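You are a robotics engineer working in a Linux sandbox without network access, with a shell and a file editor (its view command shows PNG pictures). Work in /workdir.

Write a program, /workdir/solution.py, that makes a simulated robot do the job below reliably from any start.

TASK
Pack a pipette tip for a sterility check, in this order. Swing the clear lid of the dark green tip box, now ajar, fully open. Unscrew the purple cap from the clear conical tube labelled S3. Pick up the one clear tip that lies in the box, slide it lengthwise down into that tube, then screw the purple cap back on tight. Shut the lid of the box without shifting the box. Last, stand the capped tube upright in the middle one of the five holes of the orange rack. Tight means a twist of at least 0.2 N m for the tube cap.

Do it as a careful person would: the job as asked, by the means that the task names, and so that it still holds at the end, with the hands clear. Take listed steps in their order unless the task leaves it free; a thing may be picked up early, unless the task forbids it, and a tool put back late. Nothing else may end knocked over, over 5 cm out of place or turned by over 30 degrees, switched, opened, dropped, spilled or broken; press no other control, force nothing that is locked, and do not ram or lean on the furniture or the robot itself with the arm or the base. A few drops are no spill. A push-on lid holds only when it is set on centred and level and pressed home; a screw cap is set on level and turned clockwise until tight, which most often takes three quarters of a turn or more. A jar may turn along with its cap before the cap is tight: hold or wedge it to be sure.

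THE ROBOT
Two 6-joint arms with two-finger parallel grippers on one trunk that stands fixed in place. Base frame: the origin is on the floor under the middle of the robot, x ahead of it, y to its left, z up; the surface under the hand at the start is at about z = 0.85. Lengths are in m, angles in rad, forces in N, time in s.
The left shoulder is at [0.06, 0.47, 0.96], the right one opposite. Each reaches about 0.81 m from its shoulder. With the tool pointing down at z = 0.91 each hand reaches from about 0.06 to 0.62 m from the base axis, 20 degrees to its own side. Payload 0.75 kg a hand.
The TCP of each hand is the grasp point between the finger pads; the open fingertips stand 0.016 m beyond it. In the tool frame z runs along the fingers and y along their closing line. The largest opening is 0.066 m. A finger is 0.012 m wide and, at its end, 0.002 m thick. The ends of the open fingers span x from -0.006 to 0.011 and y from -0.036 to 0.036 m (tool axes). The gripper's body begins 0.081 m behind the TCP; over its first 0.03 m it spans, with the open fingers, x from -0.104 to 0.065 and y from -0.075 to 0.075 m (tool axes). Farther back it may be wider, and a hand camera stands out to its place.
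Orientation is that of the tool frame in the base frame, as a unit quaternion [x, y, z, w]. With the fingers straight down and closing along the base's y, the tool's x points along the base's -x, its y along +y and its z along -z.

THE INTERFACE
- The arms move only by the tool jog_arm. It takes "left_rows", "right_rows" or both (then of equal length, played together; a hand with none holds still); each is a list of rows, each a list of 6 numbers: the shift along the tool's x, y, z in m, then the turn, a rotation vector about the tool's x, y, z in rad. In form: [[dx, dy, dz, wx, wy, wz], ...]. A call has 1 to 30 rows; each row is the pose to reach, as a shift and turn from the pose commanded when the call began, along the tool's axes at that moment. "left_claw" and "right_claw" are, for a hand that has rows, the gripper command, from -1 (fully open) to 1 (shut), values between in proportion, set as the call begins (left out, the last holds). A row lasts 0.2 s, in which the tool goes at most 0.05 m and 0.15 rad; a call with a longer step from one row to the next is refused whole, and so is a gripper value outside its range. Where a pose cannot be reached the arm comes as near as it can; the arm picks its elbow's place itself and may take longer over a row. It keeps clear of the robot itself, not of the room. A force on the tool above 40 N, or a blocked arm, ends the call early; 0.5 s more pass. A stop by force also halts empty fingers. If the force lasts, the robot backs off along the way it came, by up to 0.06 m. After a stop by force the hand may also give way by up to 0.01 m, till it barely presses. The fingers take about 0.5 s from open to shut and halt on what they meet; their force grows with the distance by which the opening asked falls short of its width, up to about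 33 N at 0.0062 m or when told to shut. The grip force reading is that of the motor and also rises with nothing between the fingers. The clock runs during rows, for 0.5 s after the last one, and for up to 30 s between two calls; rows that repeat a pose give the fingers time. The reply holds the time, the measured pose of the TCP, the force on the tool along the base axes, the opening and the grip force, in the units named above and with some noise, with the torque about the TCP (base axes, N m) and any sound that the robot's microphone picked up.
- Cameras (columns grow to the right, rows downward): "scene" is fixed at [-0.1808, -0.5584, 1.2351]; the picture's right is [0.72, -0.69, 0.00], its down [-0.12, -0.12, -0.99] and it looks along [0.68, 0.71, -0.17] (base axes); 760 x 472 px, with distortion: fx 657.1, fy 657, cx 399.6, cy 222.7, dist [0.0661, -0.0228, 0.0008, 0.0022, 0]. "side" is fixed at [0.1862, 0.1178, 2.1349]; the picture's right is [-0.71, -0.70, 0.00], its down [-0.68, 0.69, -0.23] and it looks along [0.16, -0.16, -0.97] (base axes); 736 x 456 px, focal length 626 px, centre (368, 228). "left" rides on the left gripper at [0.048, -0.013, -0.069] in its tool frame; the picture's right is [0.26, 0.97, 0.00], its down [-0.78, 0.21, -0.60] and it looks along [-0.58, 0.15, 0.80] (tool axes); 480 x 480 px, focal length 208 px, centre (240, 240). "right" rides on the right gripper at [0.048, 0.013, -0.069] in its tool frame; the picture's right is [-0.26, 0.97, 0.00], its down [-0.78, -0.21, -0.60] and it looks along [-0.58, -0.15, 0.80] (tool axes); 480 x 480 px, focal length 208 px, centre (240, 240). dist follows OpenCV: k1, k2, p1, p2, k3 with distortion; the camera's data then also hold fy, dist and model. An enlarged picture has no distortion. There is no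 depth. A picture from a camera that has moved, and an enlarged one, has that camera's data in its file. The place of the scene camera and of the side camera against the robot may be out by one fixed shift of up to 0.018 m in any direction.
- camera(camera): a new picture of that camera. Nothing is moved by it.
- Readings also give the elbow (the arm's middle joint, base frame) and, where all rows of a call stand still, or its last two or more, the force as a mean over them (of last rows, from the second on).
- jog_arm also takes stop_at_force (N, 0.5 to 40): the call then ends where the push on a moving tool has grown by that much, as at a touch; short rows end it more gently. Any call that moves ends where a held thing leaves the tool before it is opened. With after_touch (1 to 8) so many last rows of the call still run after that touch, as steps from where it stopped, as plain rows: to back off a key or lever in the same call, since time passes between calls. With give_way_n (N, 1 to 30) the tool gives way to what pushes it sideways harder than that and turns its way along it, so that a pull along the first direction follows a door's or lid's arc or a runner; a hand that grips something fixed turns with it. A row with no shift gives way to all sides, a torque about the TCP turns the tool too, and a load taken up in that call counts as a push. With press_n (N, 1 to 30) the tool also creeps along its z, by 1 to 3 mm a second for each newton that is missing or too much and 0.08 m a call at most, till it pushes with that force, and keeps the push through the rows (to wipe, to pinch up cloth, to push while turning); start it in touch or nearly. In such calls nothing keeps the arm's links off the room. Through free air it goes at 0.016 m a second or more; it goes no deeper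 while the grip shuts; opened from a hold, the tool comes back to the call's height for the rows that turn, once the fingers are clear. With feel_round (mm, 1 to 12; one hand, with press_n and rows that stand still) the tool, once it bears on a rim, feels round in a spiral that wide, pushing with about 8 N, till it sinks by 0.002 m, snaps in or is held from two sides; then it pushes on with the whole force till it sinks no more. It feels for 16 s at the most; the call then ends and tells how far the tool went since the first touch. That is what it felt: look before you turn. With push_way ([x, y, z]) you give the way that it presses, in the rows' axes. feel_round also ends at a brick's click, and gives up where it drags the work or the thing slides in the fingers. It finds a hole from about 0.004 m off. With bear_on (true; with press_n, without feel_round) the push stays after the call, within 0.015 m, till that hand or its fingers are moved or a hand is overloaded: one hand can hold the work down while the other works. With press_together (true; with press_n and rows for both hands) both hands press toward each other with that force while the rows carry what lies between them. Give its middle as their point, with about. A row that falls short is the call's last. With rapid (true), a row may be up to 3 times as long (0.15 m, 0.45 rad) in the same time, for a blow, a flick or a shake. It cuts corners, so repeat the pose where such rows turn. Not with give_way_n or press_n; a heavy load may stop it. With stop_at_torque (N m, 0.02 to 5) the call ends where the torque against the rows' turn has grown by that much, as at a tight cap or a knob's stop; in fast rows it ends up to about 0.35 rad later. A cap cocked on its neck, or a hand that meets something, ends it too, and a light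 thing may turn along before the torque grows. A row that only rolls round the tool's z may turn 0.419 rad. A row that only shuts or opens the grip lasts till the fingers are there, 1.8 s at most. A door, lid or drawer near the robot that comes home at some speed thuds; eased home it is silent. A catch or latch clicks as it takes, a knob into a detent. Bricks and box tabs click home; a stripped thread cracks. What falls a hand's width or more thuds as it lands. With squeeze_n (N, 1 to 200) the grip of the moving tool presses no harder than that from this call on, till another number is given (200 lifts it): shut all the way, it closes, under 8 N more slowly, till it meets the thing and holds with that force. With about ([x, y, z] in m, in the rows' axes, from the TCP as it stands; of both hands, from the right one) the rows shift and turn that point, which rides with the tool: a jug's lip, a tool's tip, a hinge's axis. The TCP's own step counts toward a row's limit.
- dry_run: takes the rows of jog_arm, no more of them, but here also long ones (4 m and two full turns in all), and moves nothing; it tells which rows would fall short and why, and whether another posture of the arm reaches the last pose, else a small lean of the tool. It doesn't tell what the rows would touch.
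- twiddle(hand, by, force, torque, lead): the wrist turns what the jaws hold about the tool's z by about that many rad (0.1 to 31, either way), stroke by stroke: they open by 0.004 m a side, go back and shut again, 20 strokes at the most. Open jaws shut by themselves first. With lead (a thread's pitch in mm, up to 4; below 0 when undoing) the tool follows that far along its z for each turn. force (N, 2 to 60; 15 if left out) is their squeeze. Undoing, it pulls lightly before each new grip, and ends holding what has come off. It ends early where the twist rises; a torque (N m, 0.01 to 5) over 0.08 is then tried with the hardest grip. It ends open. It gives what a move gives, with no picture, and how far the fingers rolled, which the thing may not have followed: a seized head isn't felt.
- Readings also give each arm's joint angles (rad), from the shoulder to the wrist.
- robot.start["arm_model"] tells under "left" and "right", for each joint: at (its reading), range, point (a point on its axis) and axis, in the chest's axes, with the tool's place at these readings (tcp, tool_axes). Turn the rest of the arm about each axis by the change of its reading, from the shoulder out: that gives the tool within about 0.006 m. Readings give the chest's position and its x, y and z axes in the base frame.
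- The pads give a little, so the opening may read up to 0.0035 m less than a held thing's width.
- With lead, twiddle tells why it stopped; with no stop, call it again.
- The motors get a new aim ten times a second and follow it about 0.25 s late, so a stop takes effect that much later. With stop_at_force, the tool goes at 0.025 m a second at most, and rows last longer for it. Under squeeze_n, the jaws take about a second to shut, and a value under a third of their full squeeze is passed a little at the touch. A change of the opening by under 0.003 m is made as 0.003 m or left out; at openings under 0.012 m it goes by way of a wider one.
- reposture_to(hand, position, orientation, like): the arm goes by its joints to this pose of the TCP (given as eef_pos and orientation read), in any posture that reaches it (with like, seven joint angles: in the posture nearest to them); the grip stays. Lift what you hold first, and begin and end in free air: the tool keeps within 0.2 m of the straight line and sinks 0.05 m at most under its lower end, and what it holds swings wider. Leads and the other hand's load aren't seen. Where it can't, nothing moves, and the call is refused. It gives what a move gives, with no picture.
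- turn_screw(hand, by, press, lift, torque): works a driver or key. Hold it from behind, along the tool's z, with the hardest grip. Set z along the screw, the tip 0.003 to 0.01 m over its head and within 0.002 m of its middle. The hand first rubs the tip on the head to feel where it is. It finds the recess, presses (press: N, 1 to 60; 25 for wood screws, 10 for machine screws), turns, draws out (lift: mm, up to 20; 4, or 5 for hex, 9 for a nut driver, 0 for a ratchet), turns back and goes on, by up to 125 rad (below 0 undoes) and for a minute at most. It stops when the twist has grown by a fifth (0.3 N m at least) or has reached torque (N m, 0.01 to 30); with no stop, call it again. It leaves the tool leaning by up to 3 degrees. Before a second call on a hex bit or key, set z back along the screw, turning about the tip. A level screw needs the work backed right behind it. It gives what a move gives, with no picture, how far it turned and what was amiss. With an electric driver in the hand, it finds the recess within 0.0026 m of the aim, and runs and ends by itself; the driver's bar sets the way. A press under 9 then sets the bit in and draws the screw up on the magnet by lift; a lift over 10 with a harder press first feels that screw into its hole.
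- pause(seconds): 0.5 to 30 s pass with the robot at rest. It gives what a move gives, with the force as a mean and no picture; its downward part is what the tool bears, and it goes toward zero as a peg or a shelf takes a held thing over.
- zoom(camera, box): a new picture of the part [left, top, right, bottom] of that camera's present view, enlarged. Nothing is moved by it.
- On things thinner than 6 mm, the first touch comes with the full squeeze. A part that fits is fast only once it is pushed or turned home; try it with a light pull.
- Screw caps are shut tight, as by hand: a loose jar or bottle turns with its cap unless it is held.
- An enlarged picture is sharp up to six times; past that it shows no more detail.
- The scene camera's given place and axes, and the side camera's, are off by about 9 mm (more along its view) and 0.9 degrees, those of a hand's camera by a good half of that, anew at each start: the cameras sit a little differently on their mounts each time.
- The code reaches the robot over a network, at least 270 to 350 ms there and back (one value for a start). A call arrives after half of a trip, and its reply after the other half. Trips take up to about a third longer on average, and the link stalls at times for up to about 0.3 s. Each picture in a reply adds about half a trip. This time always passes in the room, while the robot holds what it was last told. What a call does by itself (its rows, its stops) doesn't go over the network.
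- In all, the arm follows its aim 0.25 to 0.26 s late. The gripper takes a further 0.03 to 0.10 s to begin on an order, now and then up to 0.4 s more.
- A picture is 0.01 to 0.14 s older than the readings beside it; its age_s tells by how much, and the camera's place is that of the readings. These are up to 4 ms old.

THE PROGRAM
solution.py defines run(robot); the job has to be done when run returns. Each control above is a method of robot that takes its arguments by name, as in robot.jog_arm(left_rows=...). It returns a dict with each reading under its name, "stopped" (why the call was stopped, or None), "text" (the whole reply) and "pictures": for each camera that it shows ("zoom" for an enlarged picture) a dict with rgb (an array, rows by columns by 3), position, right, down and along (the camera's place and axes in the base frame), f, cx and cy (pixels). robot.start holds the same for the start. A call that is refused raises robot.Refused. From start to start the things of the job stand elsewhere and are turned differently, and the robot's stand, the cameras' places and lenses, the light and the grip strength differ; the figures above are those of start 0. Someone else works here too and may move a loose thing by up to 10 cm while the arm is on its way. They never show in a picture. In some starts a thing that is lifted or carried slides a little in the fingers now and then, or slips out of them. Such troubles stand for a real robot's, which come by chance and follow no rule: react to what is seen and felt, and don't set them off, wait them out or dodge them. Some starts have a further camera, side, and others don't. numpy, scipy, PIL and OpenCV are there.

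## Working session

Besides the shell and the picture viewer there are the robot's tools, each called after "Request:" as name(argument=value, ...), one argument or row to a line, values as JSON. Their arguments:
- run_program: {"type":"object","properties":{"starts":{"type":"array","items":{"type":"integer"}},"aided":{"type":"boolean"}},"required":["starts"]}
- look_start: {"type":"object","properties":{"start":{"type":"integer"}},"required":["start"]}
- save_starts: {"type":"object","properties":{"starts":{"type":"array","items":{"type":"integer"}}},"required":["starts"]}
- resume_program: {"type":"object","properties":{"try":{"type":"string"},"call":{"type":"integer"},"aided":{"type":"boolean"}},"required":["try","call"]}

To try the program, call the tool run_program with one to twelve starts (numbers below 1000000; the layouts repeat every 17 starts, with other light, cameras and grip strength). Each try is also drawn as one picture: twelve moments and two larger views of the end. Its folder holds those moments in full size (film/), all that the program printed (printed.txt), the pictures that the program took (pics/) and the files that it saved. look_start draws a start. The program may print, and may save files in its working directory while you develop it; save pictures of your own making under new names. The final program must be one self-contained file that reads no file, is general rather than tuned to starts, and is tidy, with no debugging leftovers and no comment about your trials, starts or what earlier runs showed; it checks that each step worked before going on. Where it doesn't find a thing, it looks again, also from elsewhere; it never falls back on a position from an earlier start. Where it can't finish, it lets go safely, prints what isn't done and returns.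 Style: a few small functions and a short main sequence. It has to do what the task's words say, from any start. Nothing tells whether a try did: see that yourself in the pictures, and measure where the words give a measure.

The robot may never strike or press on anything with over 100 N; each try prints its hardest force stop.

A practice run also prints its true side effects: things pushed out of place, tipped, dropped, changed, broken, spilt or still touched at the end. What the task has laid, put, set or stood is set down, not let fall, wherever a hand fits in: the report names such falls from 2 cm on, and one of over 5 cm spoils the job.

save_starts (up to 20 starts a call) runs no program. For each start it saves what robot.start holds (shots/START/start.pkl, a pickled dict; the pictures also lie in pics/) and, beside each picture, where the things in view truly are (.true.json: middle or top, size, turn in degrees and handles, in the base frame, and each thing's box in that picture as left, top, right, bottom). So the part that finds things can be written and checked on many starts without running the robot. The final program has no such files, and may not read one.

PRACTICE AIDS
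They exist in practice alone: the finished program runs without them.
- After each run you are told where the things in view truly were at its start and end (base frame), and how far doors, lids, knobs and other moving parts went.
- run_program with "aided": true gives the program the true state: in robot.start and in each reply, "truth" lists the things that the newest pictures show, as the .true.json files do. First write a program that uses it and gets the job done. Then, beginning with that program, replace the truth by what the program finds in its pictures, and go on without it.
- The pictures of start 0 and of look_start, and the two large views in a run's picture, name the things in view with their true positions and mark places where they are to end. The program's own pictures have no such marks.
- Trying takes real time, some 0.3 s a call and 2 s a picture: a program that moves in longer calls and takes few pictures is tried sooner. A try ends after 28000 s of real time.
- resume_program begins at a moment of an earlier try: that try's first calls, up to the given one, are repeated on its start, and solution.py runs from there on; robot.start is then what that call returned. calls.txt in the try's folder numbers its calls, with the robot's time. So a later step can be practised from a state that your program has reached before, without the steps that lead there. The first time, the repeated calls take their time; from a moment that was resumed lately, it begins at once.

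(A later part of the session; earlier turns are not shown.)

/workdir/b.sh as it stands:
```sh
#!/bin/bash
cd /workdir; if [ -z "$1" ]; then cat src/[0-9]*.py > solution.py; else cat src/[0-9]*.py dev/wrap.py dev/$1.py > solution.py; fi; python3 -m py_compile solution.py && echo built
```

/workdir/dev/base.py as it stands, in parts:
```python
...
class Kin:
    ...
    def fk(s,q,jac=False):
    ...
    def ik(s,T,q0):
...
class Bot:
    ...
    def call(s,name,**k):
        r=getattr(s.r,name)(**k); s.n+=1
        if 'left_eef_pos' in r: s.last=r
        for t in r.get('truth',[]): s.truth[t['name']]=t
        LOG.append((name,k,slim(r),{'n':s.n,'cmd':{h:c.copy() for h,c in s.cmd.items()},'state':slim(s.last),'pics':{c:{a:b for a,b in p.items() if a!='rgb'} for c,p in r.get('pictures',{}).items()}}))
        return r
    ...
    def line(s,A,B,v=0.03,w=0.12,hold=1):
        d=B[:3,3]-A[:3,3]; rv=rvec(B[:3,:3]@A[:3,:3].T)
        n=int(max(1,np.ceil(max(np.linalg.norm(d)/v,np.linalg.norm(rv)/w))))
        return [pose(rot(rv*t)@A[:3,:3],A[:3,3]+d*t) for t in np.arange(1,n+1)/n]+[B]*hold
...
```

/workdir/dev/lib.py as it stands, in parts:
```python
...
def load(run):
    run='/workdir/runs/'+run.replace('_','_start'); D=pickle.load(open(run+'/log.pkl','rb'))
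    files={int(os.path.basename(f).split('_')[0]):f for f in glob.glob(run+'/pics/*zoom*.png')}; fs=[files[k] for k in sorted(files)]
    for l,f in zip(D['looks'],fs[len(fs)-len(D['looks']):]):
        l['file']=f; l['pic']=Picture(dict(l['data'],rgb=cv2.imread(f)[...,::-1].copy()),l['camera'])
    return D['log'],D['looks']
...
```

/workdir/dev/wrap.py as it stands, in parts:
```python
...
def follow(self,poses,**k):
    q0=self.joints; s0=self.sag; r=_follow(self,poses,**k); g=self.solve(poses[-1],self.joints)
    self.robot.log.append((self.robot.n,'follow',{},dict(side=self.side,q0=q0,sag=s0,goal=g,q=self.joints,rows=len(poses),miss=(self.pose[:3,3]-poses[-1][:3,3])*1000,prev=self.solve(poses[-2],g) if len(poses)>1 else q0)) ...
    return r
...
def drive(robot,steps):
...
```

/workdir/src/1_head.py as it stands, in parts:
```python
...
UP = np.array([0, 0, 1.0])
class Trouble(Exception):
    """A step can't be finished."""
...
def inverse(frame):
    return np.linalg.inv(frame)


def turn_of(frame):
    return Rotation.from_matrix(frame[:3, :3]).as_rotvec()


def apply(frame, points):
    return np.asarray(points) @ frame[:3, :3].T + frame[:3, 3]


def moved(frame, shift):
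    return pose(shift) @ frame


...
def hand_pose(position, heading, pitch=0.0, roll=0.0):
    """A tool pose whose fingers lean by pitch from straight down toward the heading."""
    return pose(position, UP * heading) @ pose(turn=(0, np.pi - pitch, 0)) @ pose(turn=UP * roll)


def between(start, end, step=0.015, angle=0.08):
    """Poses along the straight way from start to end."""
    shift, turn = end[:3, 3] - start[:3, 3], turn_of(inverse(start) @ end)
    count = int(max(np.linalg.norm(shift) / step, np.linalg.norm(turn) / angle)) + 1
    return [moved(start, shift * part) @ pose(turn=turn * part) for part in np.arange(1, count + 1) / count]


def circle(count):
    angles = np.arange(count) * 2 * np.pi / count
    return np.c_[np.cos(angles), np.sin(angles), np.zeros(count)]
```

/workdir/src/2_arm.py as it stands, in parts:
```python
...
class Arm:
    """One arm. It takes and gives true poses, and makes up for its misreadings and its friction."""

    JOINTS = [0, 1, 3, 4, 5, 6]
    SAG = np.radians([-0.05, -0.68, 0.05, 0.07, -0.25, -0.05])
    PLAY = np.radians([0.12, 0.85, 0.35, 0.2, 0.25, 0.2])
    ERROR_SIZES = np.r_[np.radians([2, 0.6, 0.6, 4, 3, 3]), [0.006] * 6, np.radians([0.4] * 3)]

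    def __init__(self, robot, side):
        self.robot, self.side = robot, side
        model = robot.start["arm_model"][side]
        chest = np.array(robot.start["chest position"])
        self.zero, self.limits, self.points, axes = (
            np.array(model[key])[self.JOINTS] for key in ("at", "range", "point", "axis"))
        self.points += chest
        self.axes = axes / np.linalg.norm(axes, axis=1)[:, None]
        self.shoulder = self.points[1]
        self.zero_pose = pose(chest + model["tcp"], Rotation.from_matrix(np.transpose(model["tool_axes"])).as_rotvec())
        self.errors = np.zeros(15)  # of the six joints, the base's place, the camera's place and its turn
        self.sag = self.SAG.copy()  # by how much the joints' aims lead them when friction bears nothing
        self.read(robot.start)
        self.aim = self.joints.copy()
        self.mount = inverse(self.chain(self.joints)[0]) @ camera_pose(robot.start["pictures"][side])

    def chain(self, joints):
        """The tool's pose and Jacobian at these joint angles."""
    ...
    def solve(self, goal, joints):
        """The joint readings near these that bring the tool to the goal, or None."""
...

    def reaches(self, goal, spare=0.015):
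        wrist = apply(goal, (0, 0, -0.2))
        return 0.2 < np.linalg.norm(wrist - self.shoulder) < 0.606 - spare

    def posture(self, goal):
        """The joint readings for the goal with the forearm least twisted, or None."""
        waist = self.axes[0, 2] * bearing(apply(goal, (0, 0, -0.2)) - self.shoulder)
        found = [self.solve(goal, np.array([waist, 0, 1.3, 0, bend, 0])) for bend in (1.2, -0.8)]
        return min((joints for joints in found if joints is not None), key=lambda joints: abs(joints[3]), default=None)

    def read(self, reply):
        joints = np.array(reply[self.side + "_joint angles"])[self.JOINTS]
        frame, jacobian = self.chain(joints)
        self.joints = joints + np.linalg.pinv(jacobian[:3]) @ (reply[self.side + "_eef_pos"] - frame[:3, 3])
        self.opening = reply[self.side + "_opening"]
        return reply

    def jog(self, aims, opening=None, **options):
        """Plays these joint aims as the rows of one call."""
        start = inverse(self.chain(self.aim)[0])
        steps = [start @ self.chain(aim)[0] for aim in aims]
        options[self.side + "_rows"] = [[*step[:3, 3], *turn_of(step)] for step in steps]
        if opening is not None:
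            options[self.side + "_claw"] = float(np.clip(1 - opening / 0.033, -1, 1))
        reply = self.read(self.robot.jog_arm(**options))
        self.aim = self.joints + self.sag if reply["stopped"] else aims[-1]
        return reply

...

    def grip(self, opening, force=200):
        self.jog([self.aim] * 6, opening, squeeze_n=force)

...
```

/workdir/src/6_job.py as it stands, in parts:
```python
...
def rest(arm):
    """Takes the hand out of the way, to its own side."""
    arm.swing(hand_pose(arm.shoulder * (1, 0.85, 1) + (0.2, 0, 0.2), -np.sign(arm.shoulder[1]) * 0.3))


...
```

```bash
cd /workdir && cat > dev/t4.py <<'E'
exec(open('/workdir/dev/base.py').read())
def grav(K,q):
    T,Jm,P,A=K.fk(q,True); g=np.array([0,0,-1.])
    pts=[(1,(P[1]+P[2])/2,0.8),(2,(P[2]+P[3])/2,0.4),(3,(P[3]+P[4])/2,0.3),(5,T[:3,3]-0.11*T[:3,2]-0.015*T[:3,0],0.7)]
    return np.array([sum(m*9.8*A[j]@np.cross(c-P[j],g) for k,c,m in pts if k>=j) for j in range(6)])
import matplotlib
E
python3 -c "import matplotlib" 2>&1; cat > dev/t4.py <<'E'
exec(open('/workdir/dev/base.py').read())
def grav(K,q):
    T,Jm,P,A=K.fk(q,True); g=np.array([0,0,-1.])
    pts=[(1,(P[1]+P[2])/2,0.8),(2,(P[2]+P[3])/2,0.4),(3,(P[3]+P[4])/2,0.3),(5,T[:3,3]-0.11*T[:3,2]-0.015*T[:3,0],0.7)]
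    return np.array([sum(m*9.8*A[j]@np.cross(c-P[j],g) for k,c,m in pts if k>=j) for j in range(6)])
im=np.full((4*330,6*300,3),255,np.uint8); row=0
for run in('005_start4','005_start14'):
    L=pickle.load(open(f'runs/{run}/log.pkl','rb')); st=L[0][2]
    for h in('right','left'):
        K=Kin(st,h); prev=np.array(st[h+'_joint angles'])[J]; D=[]
        for i,(name,k,r,x) in enumerate(L[1:],1):
            if name=='reposture_to' and k['hand']==h and not r['stopped'] and L[i+1][0]=='pause':
                aim=np.array(k['like'])[J]; q=np.array(L[i+1][2][h+'_joint angles'])[J]; q1=np.array(r[h+'_joint angles'])[J]
                if abs(aim-q).max()<0.06: D.append((np.sign(aim-prev)*(abs(aim-prev)>0.06),np.degrees(aim-q),grav(K,q),np.degrees(q-q1)))
            if h+'_joint angles' in r: prev=np.array(r[h+'_joint angles'])[J]
        S,E,G,C=map(np.array,zip(*D)); print(run,h,len(S),'creep',(C*S).mean(0).round(2))
        for j in range(6):
            ok=S[:,j]!=0; A=np.c_[np.ones(len(S)),S[:,j],G[:,j],S[:,j]*abs(G[:,j])][ok]; c=np.linalg.lstsq(A,E[ok,j],rcond=1e-6)[0]
            print('   ',j,c.round(3),'rms %.3f'%np.std(A@c-E[ok,j]),'G',G[:,j].min().round(2),G[:,j].max().round(2))
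            g0,g1=G[:,j].min()-.01,G[:,j].max()+.01; cv2.line(im,(j*300,row*330+120),(j*300+290,row*330+120),(0,0,0))
            for s,e,g in zip(S[:,j],E[:,j],G[:,j]): cv2.circle(im,(int(j*300+10+270*(g-g0)/(g1-g0)),int(row*330+120-e*90)),3,(0,0,255) if s>0 else (255,0,0) if s<0 else (0,200,0),-1)
        row+=1
cv2.imwrite('v/a.png',im)
E
python3 dev/t4.py; python3 - <<'E'
exec(open('/workdir/dev/lib.py').read())
L,looks=load('007_4')
for n,name,k,r in L:
    if name=='reposture_to': h=k['hand']; print(n,h,np.round(k['like'],2),r[h+'_ft_force'],r['clock'],np.degrees(np.array(k['like'])-r[h+'_joint angles']).round(1))
E
```

```text
Traceback (most recent call last):
  File "<string>", line 1, in <module>
    import matplotlib
ModuleNotFoundError: No module named 'matplotlib'
005_start4 right 21 creep [0.1  0.04 0.08 0.18 0.04 0.14]
    0 [0.02 0.13 0.   0.  ] rms 0.112 G 0.0 0.0
    1 [-0.365  0.361 -0.121  0.11 ] rms 0.053 G 0.48 4.06
    2 [ 0.585  0.162 -0.289  0.086] rms 0.097 G 2.82 3.71
    3 [ 0.006 -0.158  0.881  2.026] rms 0.621 G -0.51 0.42
    4 [-0.049  0.13   0.082  0.164] rms 0.109 G -0.1 0.56
    5 [-0.029  0.258 -0.179 -8.416] rms 0.452 G -0.1 0.1
005_start4 left 21 creep [0.03 0.05 0.16 0.22 0.05 0.01]
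    0 [-0.015  0.117  0.     0.   ] rms 0.080 G 0.0 0.0
    1 [-0.549  0.367 -0.139  0.122] rms 0.121 G 3.06 7.41
    2 [-3.803 -7.766  0.908  2.288] rms 0.189 G 2.95 3.76
    3 [ 0.047  0.184 -0.879  0.028] rms 0.828 G -0.37 0.36
    4 [ 0.297  0.053 -1.168  0.519] rms 0.160 G 0.12 0.6
    5 [ 0.018 -0.918 -0.701 15.688] rms 0.703 G -0.1 0.1
005_start14 right 20 creep [0.06 0.04 0.08 0.32 0.14 0.33]
    0 [-0.013  0.105  0.     0.   ] rms 0.087 G 0.0 0.0
    1 [-0.266  0.446 -0.186  0.124] rms 0.103 G 1.13 7.06
    2 [ 0.669  1.103 -0.291 -0.185] rms 0.180 G 3.23 3.76
    3 [-0.079  0.943 -1.14  -2.777] rms 0.600 G -0.4 0.51
    4 [-0.118  0.156 -0.019  0.002] rms 0.159 G 0.03 0.49
    5 [-0.033  0.732 -1.449 -5.139] rms 0.673 G -0.1 0.1
005_start14 left 18 creep [0.04 0.07 0.16 0.16 0.09 0.07]
    0 [0.038 0.101 0.    0.   ] rms 0.078 G 0.0 0.0
    1 [-0.269  0.53  -0.171  0.077] rms 0.088 G 3.08 6.57
    2 [-0.2    0.065 -0.037  0.106] rms 0.150 G 2.65 3.71
    3 [ 0.255  0.231 -1.04  -0.568] rms 0.793 G -0.4 0.36
    4 [-0.049  0.107 -0.345  0.099] rms 0.201 G 0.17 0.49
    5 [-0.11   0.306  0.518  0.06 ] rms 0.469 G -0.08 0.1
1 left [ 0.34 -0.45  0.    1.66  0.    1.92  0.04] [11.0, -2.7, 10.5] 1.3 [ 0.2 -1.3  0.   0.3  0.2  0.  -0.1]
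5 right [ 0.61  0.15  0.    1.16  0.    1.65 -0.01] [-15.6, -10.3, -11.2] 6.2 [-0.3  0.1  0.  -1.2  0.2 -0.2 -0.3]
8 right [ 0.67  0.05  0.    1.31 -0.08  1.55  1.57] [16.8, 12.4, 11.1] 10.9 [ 0.2 -2.   0.   0.1 -0.2 -0.3  0.5]
11 right [ 1.15 -0.17  0.    1.77 -0.66  1.26  2.29] [6.2, 13.1, 6.0] 15.2 [ 0.2 -1.7  0.   0.3 -0.6 -0.4  0.2]
14 right [ 1.69 -0.55  0.    2.35 -1.13  1.31  2.05] [1.2, 12.3, 3.4] 19.5 [ 0.4 -1.2  0.   0.5 -0.9  0.2 -0.1]
17 right [ 0.22 -0.14  0.    1.77  0.5   1.26 -2.31] [-13.6, -2.2, -6.7] 26.3 [-0.2 -0.   0.  -1.   0.4 -0.  -0.4]
20 right [ 0.69  0.1   0.    1.26 -0.09  1.57 -1.57] [-13.0, -10.7, -12.4] 30.6 [ 0.2 -0.1  0.  -1.  -0.4  0.3  0.4]
23 right [ 0.34 -0.45  0.    1.66 -0.08  1.89  0.03] [9.6, 4.0, 9.8] 35.4 [ 0.  -1.1  0.   0.2 -0.1  0.2  0.6]
25 left [ 1.08  0.62  0.    0.7   0.    1.16 -0.01] [-13.7, 26.4, -10.3] 39.0 [ 0.2 -0.3  0.  -0.8 -0.1 -0.6 -0. ]
28 left [ 1.02  0.69  0.    0.59  0.12  1.26 -1.59] [-17.9, 28.2, -13.4] 43.9 [-0.2 -0.3  0.  -1.1  0.1  0.2 -0. ]
31 left [ 0.67  0.88  0.    0.48  0.92  1.34 -2.13] [-27.6, 19.9, -7.0] 48.5 [-0.2 -0.5  0.  -0.5  0.8 -0.  -0.4]
34 left [ 0.65  0.31  0.    1.39  1.05  0.91 -1.58] [-25.0, 19.4, -7.7] 52.5 [ -1.1 -29.7   0.   43.9   7.2 -21.   26.4]
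37 left [ 1.39  0.78  0.    0.62 -0.71  1.26  2.17] [3.6, -21.3, 2.7] 59.3 [ 0.  -2.3  0.  -0.7 -0.2  0.2 -0.3]
40 left [1.02 0.75 0.   0.39 0.13 1.35 1.56] [17.1, -29.5, 10.2] 63.9 [-0.2 -2.5  0.  -1.1  0.3  0.4 -0.1]
43 left [ 0.29 -0.35  0.    1.56  0.09  1.95  0.04] [12.3, -5.0, 10.5] 69.3 [-0.4 -1.6  0.   0.5  0.   0.1 -0.6]
46 right [ 1.08 -0.25  0.    1.88 -0.6   1.14  1.04] [0.4, 2.0, 6.8] 74.0 [ 0.   0.   0.   0.3 -0.3 -0.7  0.1]
49 right [ 1.07 -0.23  0.    2.04 -0.87  1.02  1.35] [-0.3, 3.5, 6.7] 77.3 [-0.2 -0.   0.   0.3 -0.7 -0.5  0.6]
65 right [ 1.08 -0.28  0.    1.88 -0.6   1.15  1.04] [7.7, 12.3, 5.5] 113.9 [ 0.3 -1.8  0.   0.5  0.   0.1  0.1]
69 right [ 0.13 -0.35  0.    2.09  0.7   1.06 -1.36] [12.6, 1.8, 5.2] 119.2 [-0.  -1.3  0.  -0.   0.2 -0.3  0. ]
72 right [ 0.66  0.2   0.    1.25 -0.09  1.66 -0.91] [-14.4, -12.0, -11.1] 123.1 [ 0.1  0.1  0.  -1.2 -0.4  0.4  0.1]
75 right [ 0.66  0.17  0.    1.47 -0.08  1.45 -0.92] [11.8, 8.8, 5.8] 126.3 [ 0.  -1.7  0.   0.5  0.2 -0.6 -0.2]
79 right [ 0.69  0.07  0.    1.26 -0.08  1.57 -0.  ] [0.0, -0.7, -10.2] 130.8 [ 0.1 -2.   0.  -0.9  0.   0.2  0.3]
82 right [ 0.19  0.25  0.    1.44  0.89  0.97 -1.33] [3.1, 0.1, 6.5] 135.7 [-0.2  0.   0.  -0.3  0.5 -0.1  0. ]
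```

View /workdir/v/a.png

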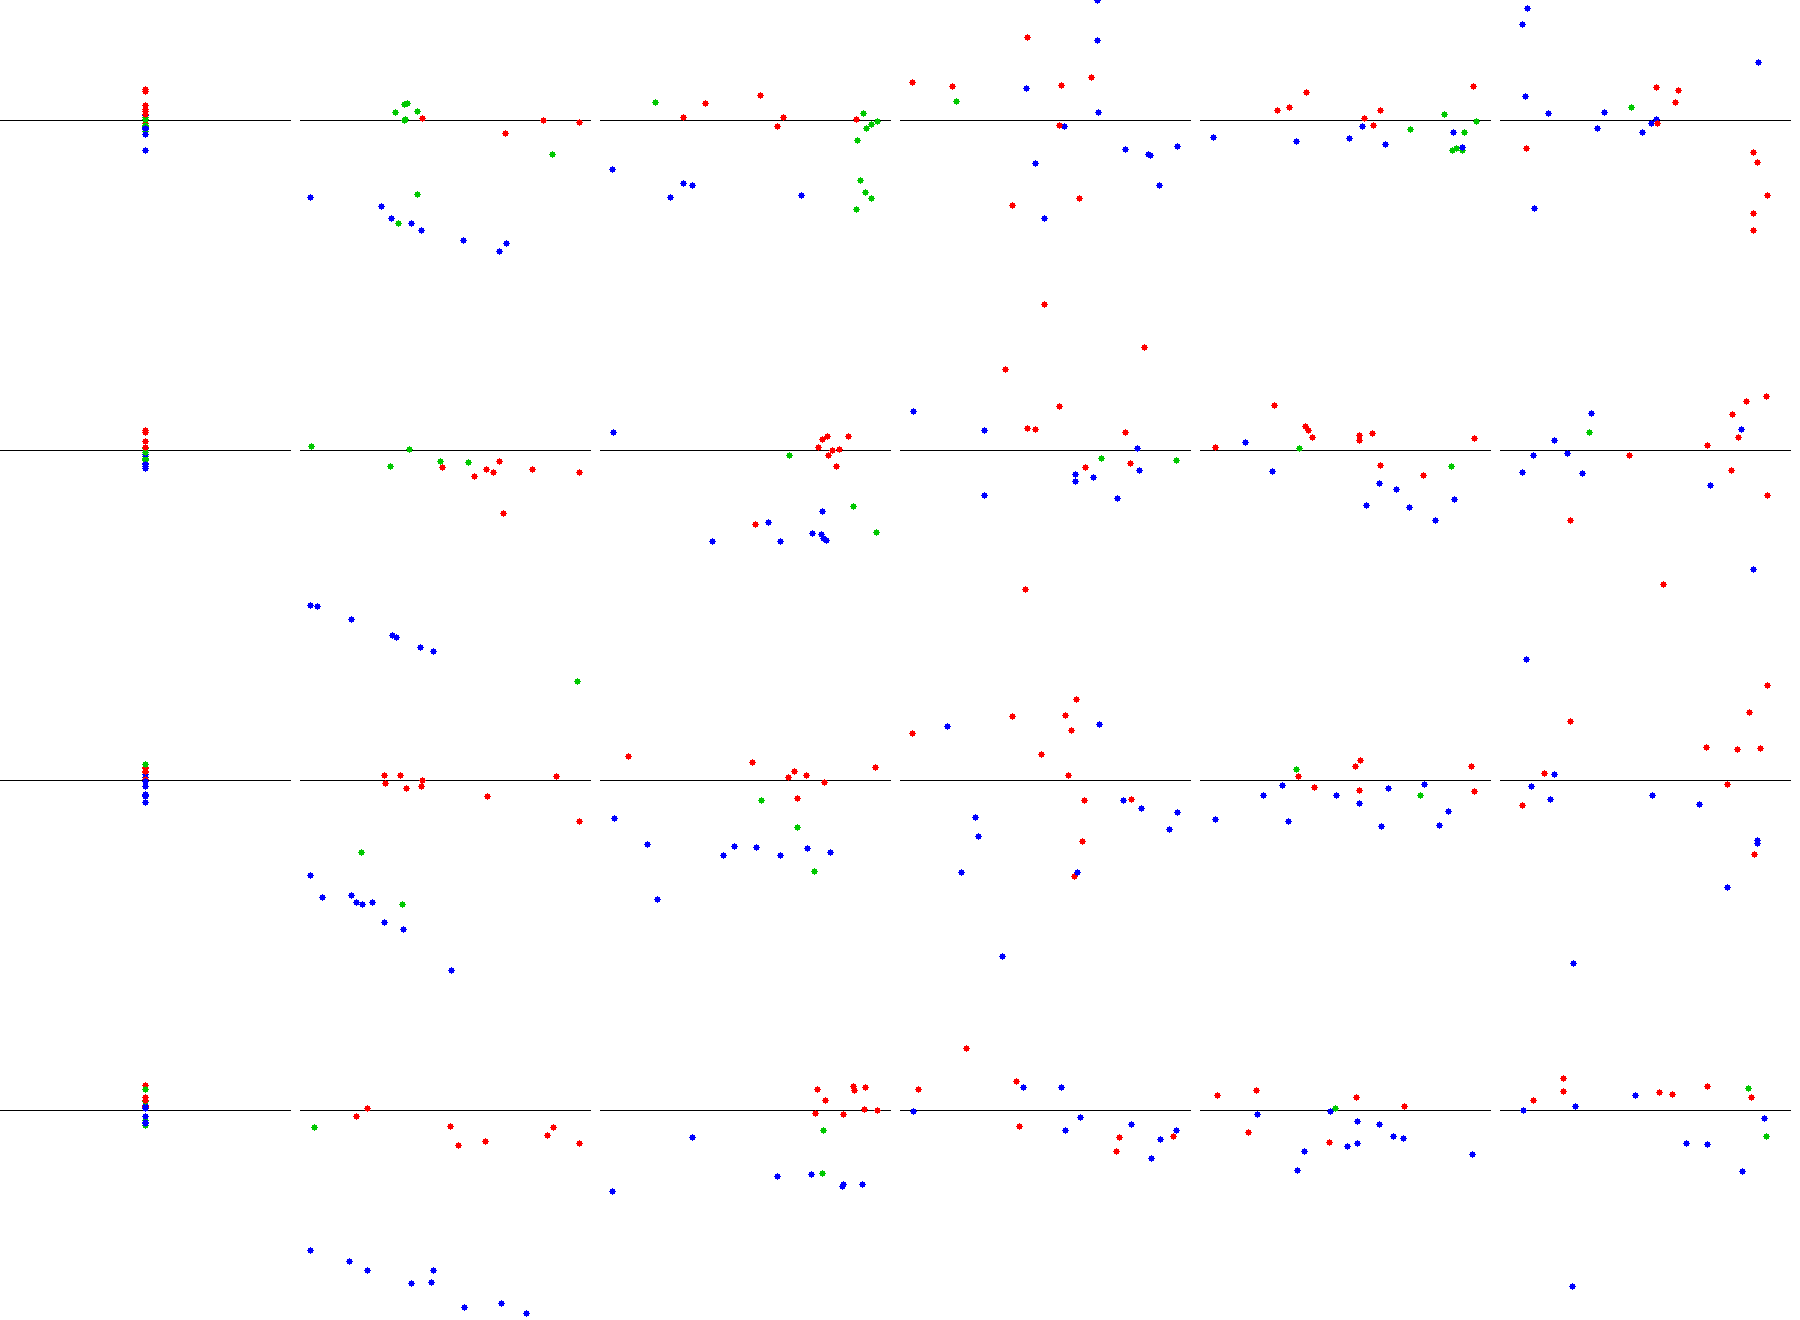

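```bash
cd /workdir && cat dev/e4.py && python3 - <<'E'
exec(open('/workdir/dev/base.py').read())
L=pickle.load(open('runs/006_start4/log.pkl','rb')); st=L[0][2]; K=Kin(st,'right'); q0=None
for name,k,r,x in L[1:60]:
    if 'right_joint angles' not in r: continue
    q=np.array(r['right_joint angles'])[J]; a,_=K.ik(x['cmd']['right'],q)
    if q0 is None: q0=a; print(a)
    print(name[:5],'%.1f'%r['clock'],'aim',np.degrees(a-q0).round(2),'aim-q',np.degrees(a-q).round(2),np.round(r['right_torque'],2))
E
```

```text
def run(robot):
    b=Bot(robot); h='right'; K=b.kin[h]
    try:
        b.move('left',tool([0.25,0.47,1.16]),v=0.045)
        T=tool([0.33,-0.1,1.05],0.8); b.move(h,T)
        q0,_=K.ik(T,b.q(h))
        def show(tag,c): 
            print(tag,np.degrees(c-q0).round(2),'q',np.degrees(b.q(h)-q0).round(2),'F',b.last['right_ft_force'],b.last['right_torque'],b.last['clock'])
        show('go',q0)
        for s in(1,2,5): b.call('pause',seconds=s); show('pause',q0)
        for a in [0.3,0.6,0.9,1.2,1.5,1.8,2.1,1.8,1.5,1.2,0.9,0.6,0.3,0,-0.3,-0.6,-0.9,-0.6,0,0.6]:
            c=q0+np.radians(a)*np.array([1,1,-1,1,1,1]); b.path(h,[K.fk(c)]*2); show('step',c)
        b.call('pause',seconds=3); show('pause',c)
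    finally: b.save()
[ 0.8518 -0.0701  1.3473  0.0012  1.8734  0.8513]
jog_a 1.3 aim [0. 0. 0. 0. 0. 0.] aim-q [-0.07 -0.    0.02 -0.05  0.02 -0.04] [-0.3   0.11 -0.02]
jog_a 3.8 aim [  5.07  24.21 -12.9   -0.06 -11.79 -40.79] aim-q [ 0.07 -0.08  0.3   0.17 -0.77 -0.32] [-0.12  0.19 -0.04]
pause 5.7 aim [  5.07  24.21 -12.9   -0.06 -11.79 -40.79] aim-q [ 0.07 -0.08  0.47  0.17 -0.77 -0.32] [-0.06  0.18 -0.07]
pause 8.8 aim [  5.07  24.21 -12.9   -0.06 -11.79 -40.79] aim-q [-0.04 -0.2   0.58  0.29 -0.77 -0.32] [-0.05  0.15 -0.03]
pause 14.6 aim [  5.07  24.21 -12.9   -0.06 -11.79 -40.79] aim-q [-0.04 -0.2   0.81  0.29 -0.77 -0.32] [-0.03  0.09 -0.05]
jog_a 15.9 aim [  5.37  24.51 -13.2    0.24 -11.49 -40.49] aim-q [ 0.09 -0.13  0.51  0.42 -0.47 -0.02] [ 0.18 -0.24 -0.02]
jog_a 17.2 aim [  5.67  24.81 -13.5    0.54 -11.19 -40.19] aim-q [-0.02  0.17  0.27  0.49 -0.17 -0.  ] [ 0.22 -0.27  0.01]
jog_a 18.5 aim [  5.97  25.11 -13.8    0.84 -10.89 -39.89] aim-q [ 0.06  0.19 -0.03  0.5  -0.27  0.07] [ 0.26 -0.33  0.03]
jog_a 19.9 aim [  6.27  25.41 -14.1    1.14 -10.59 -39.59] aim-q [ 0.07  0.49 -0.22  0.23  0.03  0.2 ] [ 0.19 -0.23  0.  ]
jog_a 21.1 aim [  6.57  25.71 -14.4    1.44 -10.29 -39.29] aim-q [ 0.08  0.27 -0.23  0.3   0.05  0.21] [ 0.27 -0.3   0.02]
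jog_a 22.5 aim [  6.87  26.01 -14.7    1.74  -9.99 -38.99] aim-q [ 0.1   0.4  -0.42  0.43  0.17  0.17] [ 0.29 -0.28  0.02]
jog_a 23.8 aim [  7.17  26.31 -15.     2.04  -9.69 -38.69] aim-q [ 0.05  0.3  -0.31  0.38  0.07  0.06] [ 0.27 -0.32 -0.01]
jog_a 25.1 aim [  6.87  26.01 -14.7    1.74  -9.99 -38.99] aim-q [-0.13 -0.12  0.27  0.08 -0.46 -0.24] [-0.03 -0.04 -0.01]
jog_a 26.5 aim [  6.57  25.71 -14.4    1.44 -10.29 -39.29] aim-q [-0.03 -0.42  0.51 -0.22 -0.35 -0.19] [-0.28  0.32 -0.05]
jog_a 27.8 aim [  6.27  25.41 -14.1    1.14 -10.59 -39.59] aim-q [-0.1  -0.72  0.59 -0.   -0.43 -0.21] [-0.27  0.28  0.01]
jog_a 29.1 aim [  5.97  25.11 -13.8    0.84 -10.89 -39.89] aim-q [-0.   -1.02  0.77 -0.19 -0.67 -0.1 ] [-0.27  0.27  0.02]
jog_a 30.4 aim [  5.67  24.81 -13.5    0.54 -11.19 -40.19] aim-q [-0.13 -1.32  0.78  0.2  -0.62 -0.23] [-0.29  0.27 -0.05]
jog_a 31.8 aim [  5.37  24.51 -13.2    0.24 -11.49 -40.49] aim-q [-0.14 -1.5   0.97  0.13 -0.75 -0.19] [-0.3   0.3  -0.03]
jog_a 33.1 aim [  5.07  24.21 -12.9   -0.06 -11.79 -40.79] aim-q [-0.1  -1.8   0.41  0.12 -0.25 -0.32] [-0.29  0.32 -0.05]
jog_a 34.4 aim [  4.77  23.91 -12.6   -0.36 -12.09 -41.09] aim-q [ 0.   -1.99  0.71 -0.18 -0.55 -0.22] [ 0.14  0.   -0.08]
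jog_a 35.7 aim [  4.47  23.61 -12.3   -0.66 -12.39 -41.39] aim-q [-0.24 -2.    0.67 -0.02 -0.45 -0.4 ] [-0.25  0.33 -0.02]
jog_a 37.1 aim [  4.17  23.31 -12.    -0.96 -12.69 -41.69] aim-q [-0.25 -1.79  0.51  0.19 -0.23 -0.41] [-0.23  0.31 -0.03]
jog_a 38.4 aim [  4.47  23.61 -12.3   -0.66 -12.39 -41.39] aim-q [ 0.05 -1.49  0.21  0.38  0.07 -0.11] [ 0.08 -0.24 -0.01]
jog_a 39.7 aim [  5.07  24.21 -12.9   -0.06 -11.79 -40.79] aim-q [ 0.19 -0.89 -0.11  0.   -0.08 -0.03] [ 0.25 -0.3  -0.01]
jog_a 41.0 aim [  5.67  24.81 -13.5    0.54 -11.19 -40.19] aim-q [ 0.1  -0.29 -0.3   0.2  -0.05  0.28] [ 0.23 -0.22 -0.02]
pause 44.9 aim [  5.67  24.81 -13.5    0.54 -11.19 -40.19] aim-q [ 0.1  -0.29 -0.13  0.2  -0.05  0.28] [ 0.14 -0.23  0.04]
```

```bash
cd /workdir && python3 - <<'E'
s=open('src/2_arm.py').read()
a=s.index("    SAG = "); b=s.index("    ERROR_SIZES")
s=s[:a]+s[b:]
s=s.replace("""        self.sag = self.SAG.copy()  # by how much the joints' aims lead them when friction bears nothing
""","""        self.trim = np.zeros(6)  # what the aims have had to be corrected by
""")
a=s.index("    def jog("); b=s.index("    def grip(")
s=s[:a]+'''    def lead(self, joints, way=0):
        """The aims that hold the joints here against gravity, or move them this way against friction."""
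        load = np.sin(joints[1])
        sag = np.array([0, -0.84 - 0.75 * load, -0.37, 0, -0.15, 0])
        friction = np.array([0.12, 0.80 + 0.55 * load, 0.50, 0.2, 0.2, 0.15])
        return joints + self.trim + np.radians(sag + way * friction)

    def jog(self, aims, opening=None, **options):
        """Plays these joint aims as the rows of one call."""
        start = inverse(self.chain(self.aim)[0])
        steps = [start @ self.chain(aim)[0] for aim in aims]
        options[self.side + "_rows"] = [[*step[:3, 3], *turn_of(step)] for step in steps]
        if opening is not None:
            options[self.side + "_claw"] = float(np.clip(1 - opening / 0.033, -1, 1))
        reply = self.read(self.robot.jog_arm(**options))
        self.aim = self.joints if reply["stopped"] else aims[-1]
        return reply

    def follow(self, poses, **options):
        """Leads the tool through these poses and lets the joints relax there."""
        joints, way, aims = self.joints, np.zeros(6), []
        for goal in poses:
            before, joints = joints, self.solve(goal, joints)
            if joints is None:
                raise Trouble(f"the {self.side} arm can't reach that far")
            way = np.clip(way + (joints - before) / radians(0.1), -1, 1)
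            aims.append(self.lead(joints, way))
        aims += [aims[-1]] * 2 + [self.lead(joints)]
        for first in range(0, len(aims), 30):
            reply = self.jog(aims[first:first + 30], **options)
            if reply["stopped"]:
                raise Trouble(f"the {self.side} arm was stopped: {reply['stopped']}")
        self.trim = np.clip(self.trim + 0.6 * (joints - self.joints), -radians(0.7), radians(0.7))

    def go(self, goal, within=0.003, step=0.015):
        """Moves the tool straight to the goal and makes good what it falls short."""
        for _ in range(5):
            self.follow(between(self.pose, goal, step))
            miss = inverse(goal) @ self.pose
            if max(np.linalg.norm(miss[:3, 3]), 0.1 * np.linalg.norm(turn_of(miss))) < within:
                break

    def swing(self, goal):
        """Goes to the goal by the joints, through free air."""
        joints = self.posture(goal)
        if joints is None:
            raise Trouble(f"the {self.side} arm can't reach that far")
        self.trim = np.zeros(6)
        for _ in range(3):
            self.aim = self.lead(joints, np.clip((joints - self.joints) / 0.01, -1, 1))
            frame = self.chain(self.aim)[0]
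            reply = self.read(self.robot.reposture_to(
                hand=self.side, position=frame[:3, 3].tolist(), like=np.insert(self.aim, 2, 0).tolist(),
                orientation=Rotation.from_matrix(frame[:3, :3]).as_quat().tolist()))
            if not reply["stopped"]:
                return self.jog([self.lead(joints)])
        raise Trouble(f"the {self.side} arm was stopped: {reply['stopped']}")

'''+s[b:]
s=s.replace("""    def reaches(self, goal, spare=0.015):
        wrist = apply(goal, (0, 0, -0.2))
        return 0.2 < np.linalg.norm(wrist - self.shoulder) < 0.606 - spare
""","""    def reaches(self, goal, farthest=0.57):
        \"\"\"Whether the wrist stays so near that the elbow is well bent; a straight arm misreads forces.\"\"\"
        return 0.2 < np.linalg.norm(apply(goal, (0, 0, -0.2)) - self.shoulder) < farthest
""")
open('src/2_arm.py','w').write(s)
s=open('dev/wrap.py').read().replace("s0=self.sag","s0=self.trim"); open('dev/wrap.py','w').write(s)
E
cat > dev/x2.py <<'E'
def t_ctl(job):
    rng=np.random.default_rng(1)
    for a,base in((job.right,hand_pose((0.31,-0.08,1.02),radians(57),radians(3))),(job.right,hand_pose((0.33,-0.05,1.08),radians(57),radians(90))),(job.left,hand_pose((0.33,-0.05,1.08),radians(-62),radians(85))),(job.left,hand_pose((0.44,0.12,1.04),radians(-42),radians(25)))):
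        rest(job.left if a is job.right else job.right)
        a.swing(moved(base,UP*0.02)); print(a.joints)
        for d in[(0,0,-0.03),(0,0,0.02),(0.02,0,0.02),(0.02,0,-0.03),(-0.02,0.01,-0.03),(-0.02,-0.02,0)]:
            g=moved(base,d)
            for k in range(3): a.follow(between(a.pose,g))
            q=a.joints; p=a.pose; a.grip(0.066); print('still',np.degrees(a.joints-q).round(2),((a.pose-p)[:3,3]*1000).round(1))
        q=a.joints; p=a.pose; a.read(a.robot.pause(seconds=10)); print('pause',np.degrees(a.joints-q).round(2),((a.pose-p)[:3,3]*1000).round(1))
def run(robot): drive(robot,[t_ctl])
E
./b.sh x2
```

```text
built
```

Request:
run_program(
  starts=[4],
  aided=true,
)

```text
start 4: the program ran to its end; ended at 260 s after 117 calls; force stops 0; side effects: none; picture: runs/008_start4/film.png
truly, at the start (base frame, m): tip box lid middle [0.437, -0.2, 0.972], turned to 29.8 degrees (shut 0.0, open 115.0); sample tube middle [0.322, -0.029, 0.906], turned -161.0 degrees; fresh pipette tip middle [0.399, -0.244, 0.943], turned 8.0 degrees; tube cap middle [0.322, -0.029, 0.96], turned -161.0 degrees; tip box middle [0.42, -0.2, 0.895], turned -90.0 degrees; dispensing stand middle [0.41, 0.675, 0.98], turned -90.0 degrees; sample pot cap middle [0.569, -0.146, 0.901], turned -90.0 degrees; sample pot middle [0.569, -0.146, 0.877], turned -90.0 degrees; pipette plunger middle [0.59, -0.5, 1.096], slid to -0.0 (shut 0.0, open 0.014); hand pipette middle [0.59, -0.5, 0.985], turned -90.0 degrees; glass vial middle [0.62, -0.061, 0.943], turned -77.0 degrees; tube rack middle [0.463, 0.06, 0.877], turned -90.0 degrees; carboy cap middle [0.704, 0.667, 1.034], turned -90.0 degrees; glass vial middle [0.62, -0.045, 0.943], turned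 -64.0 degrees
truly, at the end (base frame, m): tip box lid middle [0.437, -0.2, 0.972], turned to 29.8 degrees (shut 0.0, open 115.0); sample tube middle [0.322, -0.029, 0.906], turned -161.0 degrees; fresh pipette tip middle [0.399, -0.244, 0.943], turned 8.0 degrees; tube cap middle [0.322, -0.029, 0.96], turned -161.0 degrees; tube rack middle [0.463, 0.06, 0.877], turned -90.0 degrees; glass vial middle [0.62, 0.085, 0.943], turned -110.0 degrees; glass vial middle [0.62, 0.068, 0.943], turned -73.0 degrees; glass vial middle [0.62, 0.052, 0.943], turned -86.0 degrees; glass vial middle [0.62, 0.036, 0.943], turned -99.0 degrees; glass vial middle [0.62, 0.02, 0.943], turned -62.0 degrees; glass vial middle [0.62, 0.004, 0.943], turned -75.0 degrees; glass vial middle [0.641, 0.068, 0.943], turned -70.0 degrees; glass vial middle [0.641, 0.052, 0.943], turned -83.0 degrees; glass vial middle [0.62, -0.013, 0.943], turned -88.0 degrees; glass vial middle [0.641, 0.02, 0.943], turned -109.0 degrees; glass vial middle [0.62, -0.029, 0.943], turned -101.0 degrees
truly, parts that move: tip box lid turns from 0 (shut) to 115 (open) degrees: 29.8 at the start, 29.8 to 29.8 on the way, 29.8 at the end; pipette plunger slides from 0 (shut) to 14 (open) mm: -0 at the start, -0 to -0 on the way, -0 at the end
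[ 1.0023  0.3341  1.1874 -0.0019  1.5668  0.005 ]
still [-0.   -0.05  0.02 -0.   -0.07 -0.  ] [0.1 0.1 0.3]
still [-0.01  0.   -0.01 -0.   -0.01  0.  ] [ 0.1 -0.   0. ]
still [ 0.01 -0.01 -0.12  0.    0.01 -0.  ] [0.1 0.3 0.7]
still [ 0.02 -0.02  0.01  0.01  0.02 -0.  ] [-0.2 -0.   0.1]
still [ 0.   -0.02 -0.06  0.    0.01 -0.  ] [0.1 0.2 0.5]
still [ 0.01 -0.01  0.    0.    0.01 -0.  ] [-0.1  0.   0.1]
pause [ 0.03 -0.09  0.03  0.01  0.08 -0.  ] [-0.5 -0.3  0.5]
[ 1.0012 -0.0375  2.1837  0.0172 -0.5708 -0.012 ]
still [ 0.01 -0.   -0.05 -0.   -0.01 -0.  ] [0.  0.2 0.4]
still [-0.   -0.02 -0.02 -0.    0.02 -0.  ] [ 0.  -0.   0.3]
still [ 0.01 -0.    0.02 -0.    0.   -0.  ] [-0.1  0.  -0.1]
still [-0.07 -0.02 -0.02 -0.18 -0.01  0.23] [ 0.2 -0.1  0.3]
still [ 0.08 -0.01 -0.03  0.09 -0.06 -0.  ] [-0.4  0.3  0.5]
still [ 0.01 -0.05 -0.06  0.01  0.11  0.  ] [-0.   0.1  0.5]
pause [ 0.03 -0.09 -0.15 -0.01  0.06 -0.  ] [-0.1  0.4  1.6]
[ 1.0977  0.1904  1.815   0.059  -0.3459 -0.051 ]
still [ 0.01  0.   -0.02 -0.    0.05 -0.  ] [-0.1 -0.1 -0.1]
still [-0.   -0.01  0.04  0.   -0.11  0.  ] [0.  0.1 0.1]
still [-0.01 -0.   -0.03  0.    0.06  0.  ] [0.1 0.  0.1]
still [ 0.09 -0.03 -0.02  0.23  0.   -0.23] [-0.5 -0.3  0.4]
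still [-0.02 -0.01  0.    0.   -0.09  0.  ] [0.2 0.1 0.4]
still [ 0.01  0.01  0.02 -0.    0.02  0.  ] [-0.1 -0.  -0.3]
pause [ 0.04 -0.03  0.05 -0.01  0.1   0.06] [-0.5 -0.  -0.4]
[ 0.7473  0.2583  1.3034 -0.0089  1.1494  0.016 ]
still [-0.   -0.    0.   -0.    0.   -0.06] [ 0. -0. -0.]
still [-0.   -0.02 -0.04 -0.    0.07  0.  ] [-0.1  0.1  0.3]
still [ 0.01  0.01 -0.    0.   -0.01 -0.  ] [ 0.  -0.1 -0.1]
still [ 0.01  0.01 -0.04  0.    0.08 -0.  ] [-0.1  0.   0.1]
still [-0.01 -0.02 -0.01 -0.   -0.04 -0.  ] [0.2 0.  0.3]
still [ 0.03 -0.03  0.1  -0.11 -0.23 -0.  ] [ 0.3 -0.2  0. ]
pause [ 0.03 -0.06  0.12  0.01 -0.07  0.  ] [-0.4  0.  -0.1]
== t_ctl: call 117 t=259 lid 29.8 box [0.42, -0.2, 0.895] -90.0 tube [0.322, -0.029, 0.906] 0 cap [0.322, -0.029, 0.96] tip [0.399, -0.244, 0.943]
```

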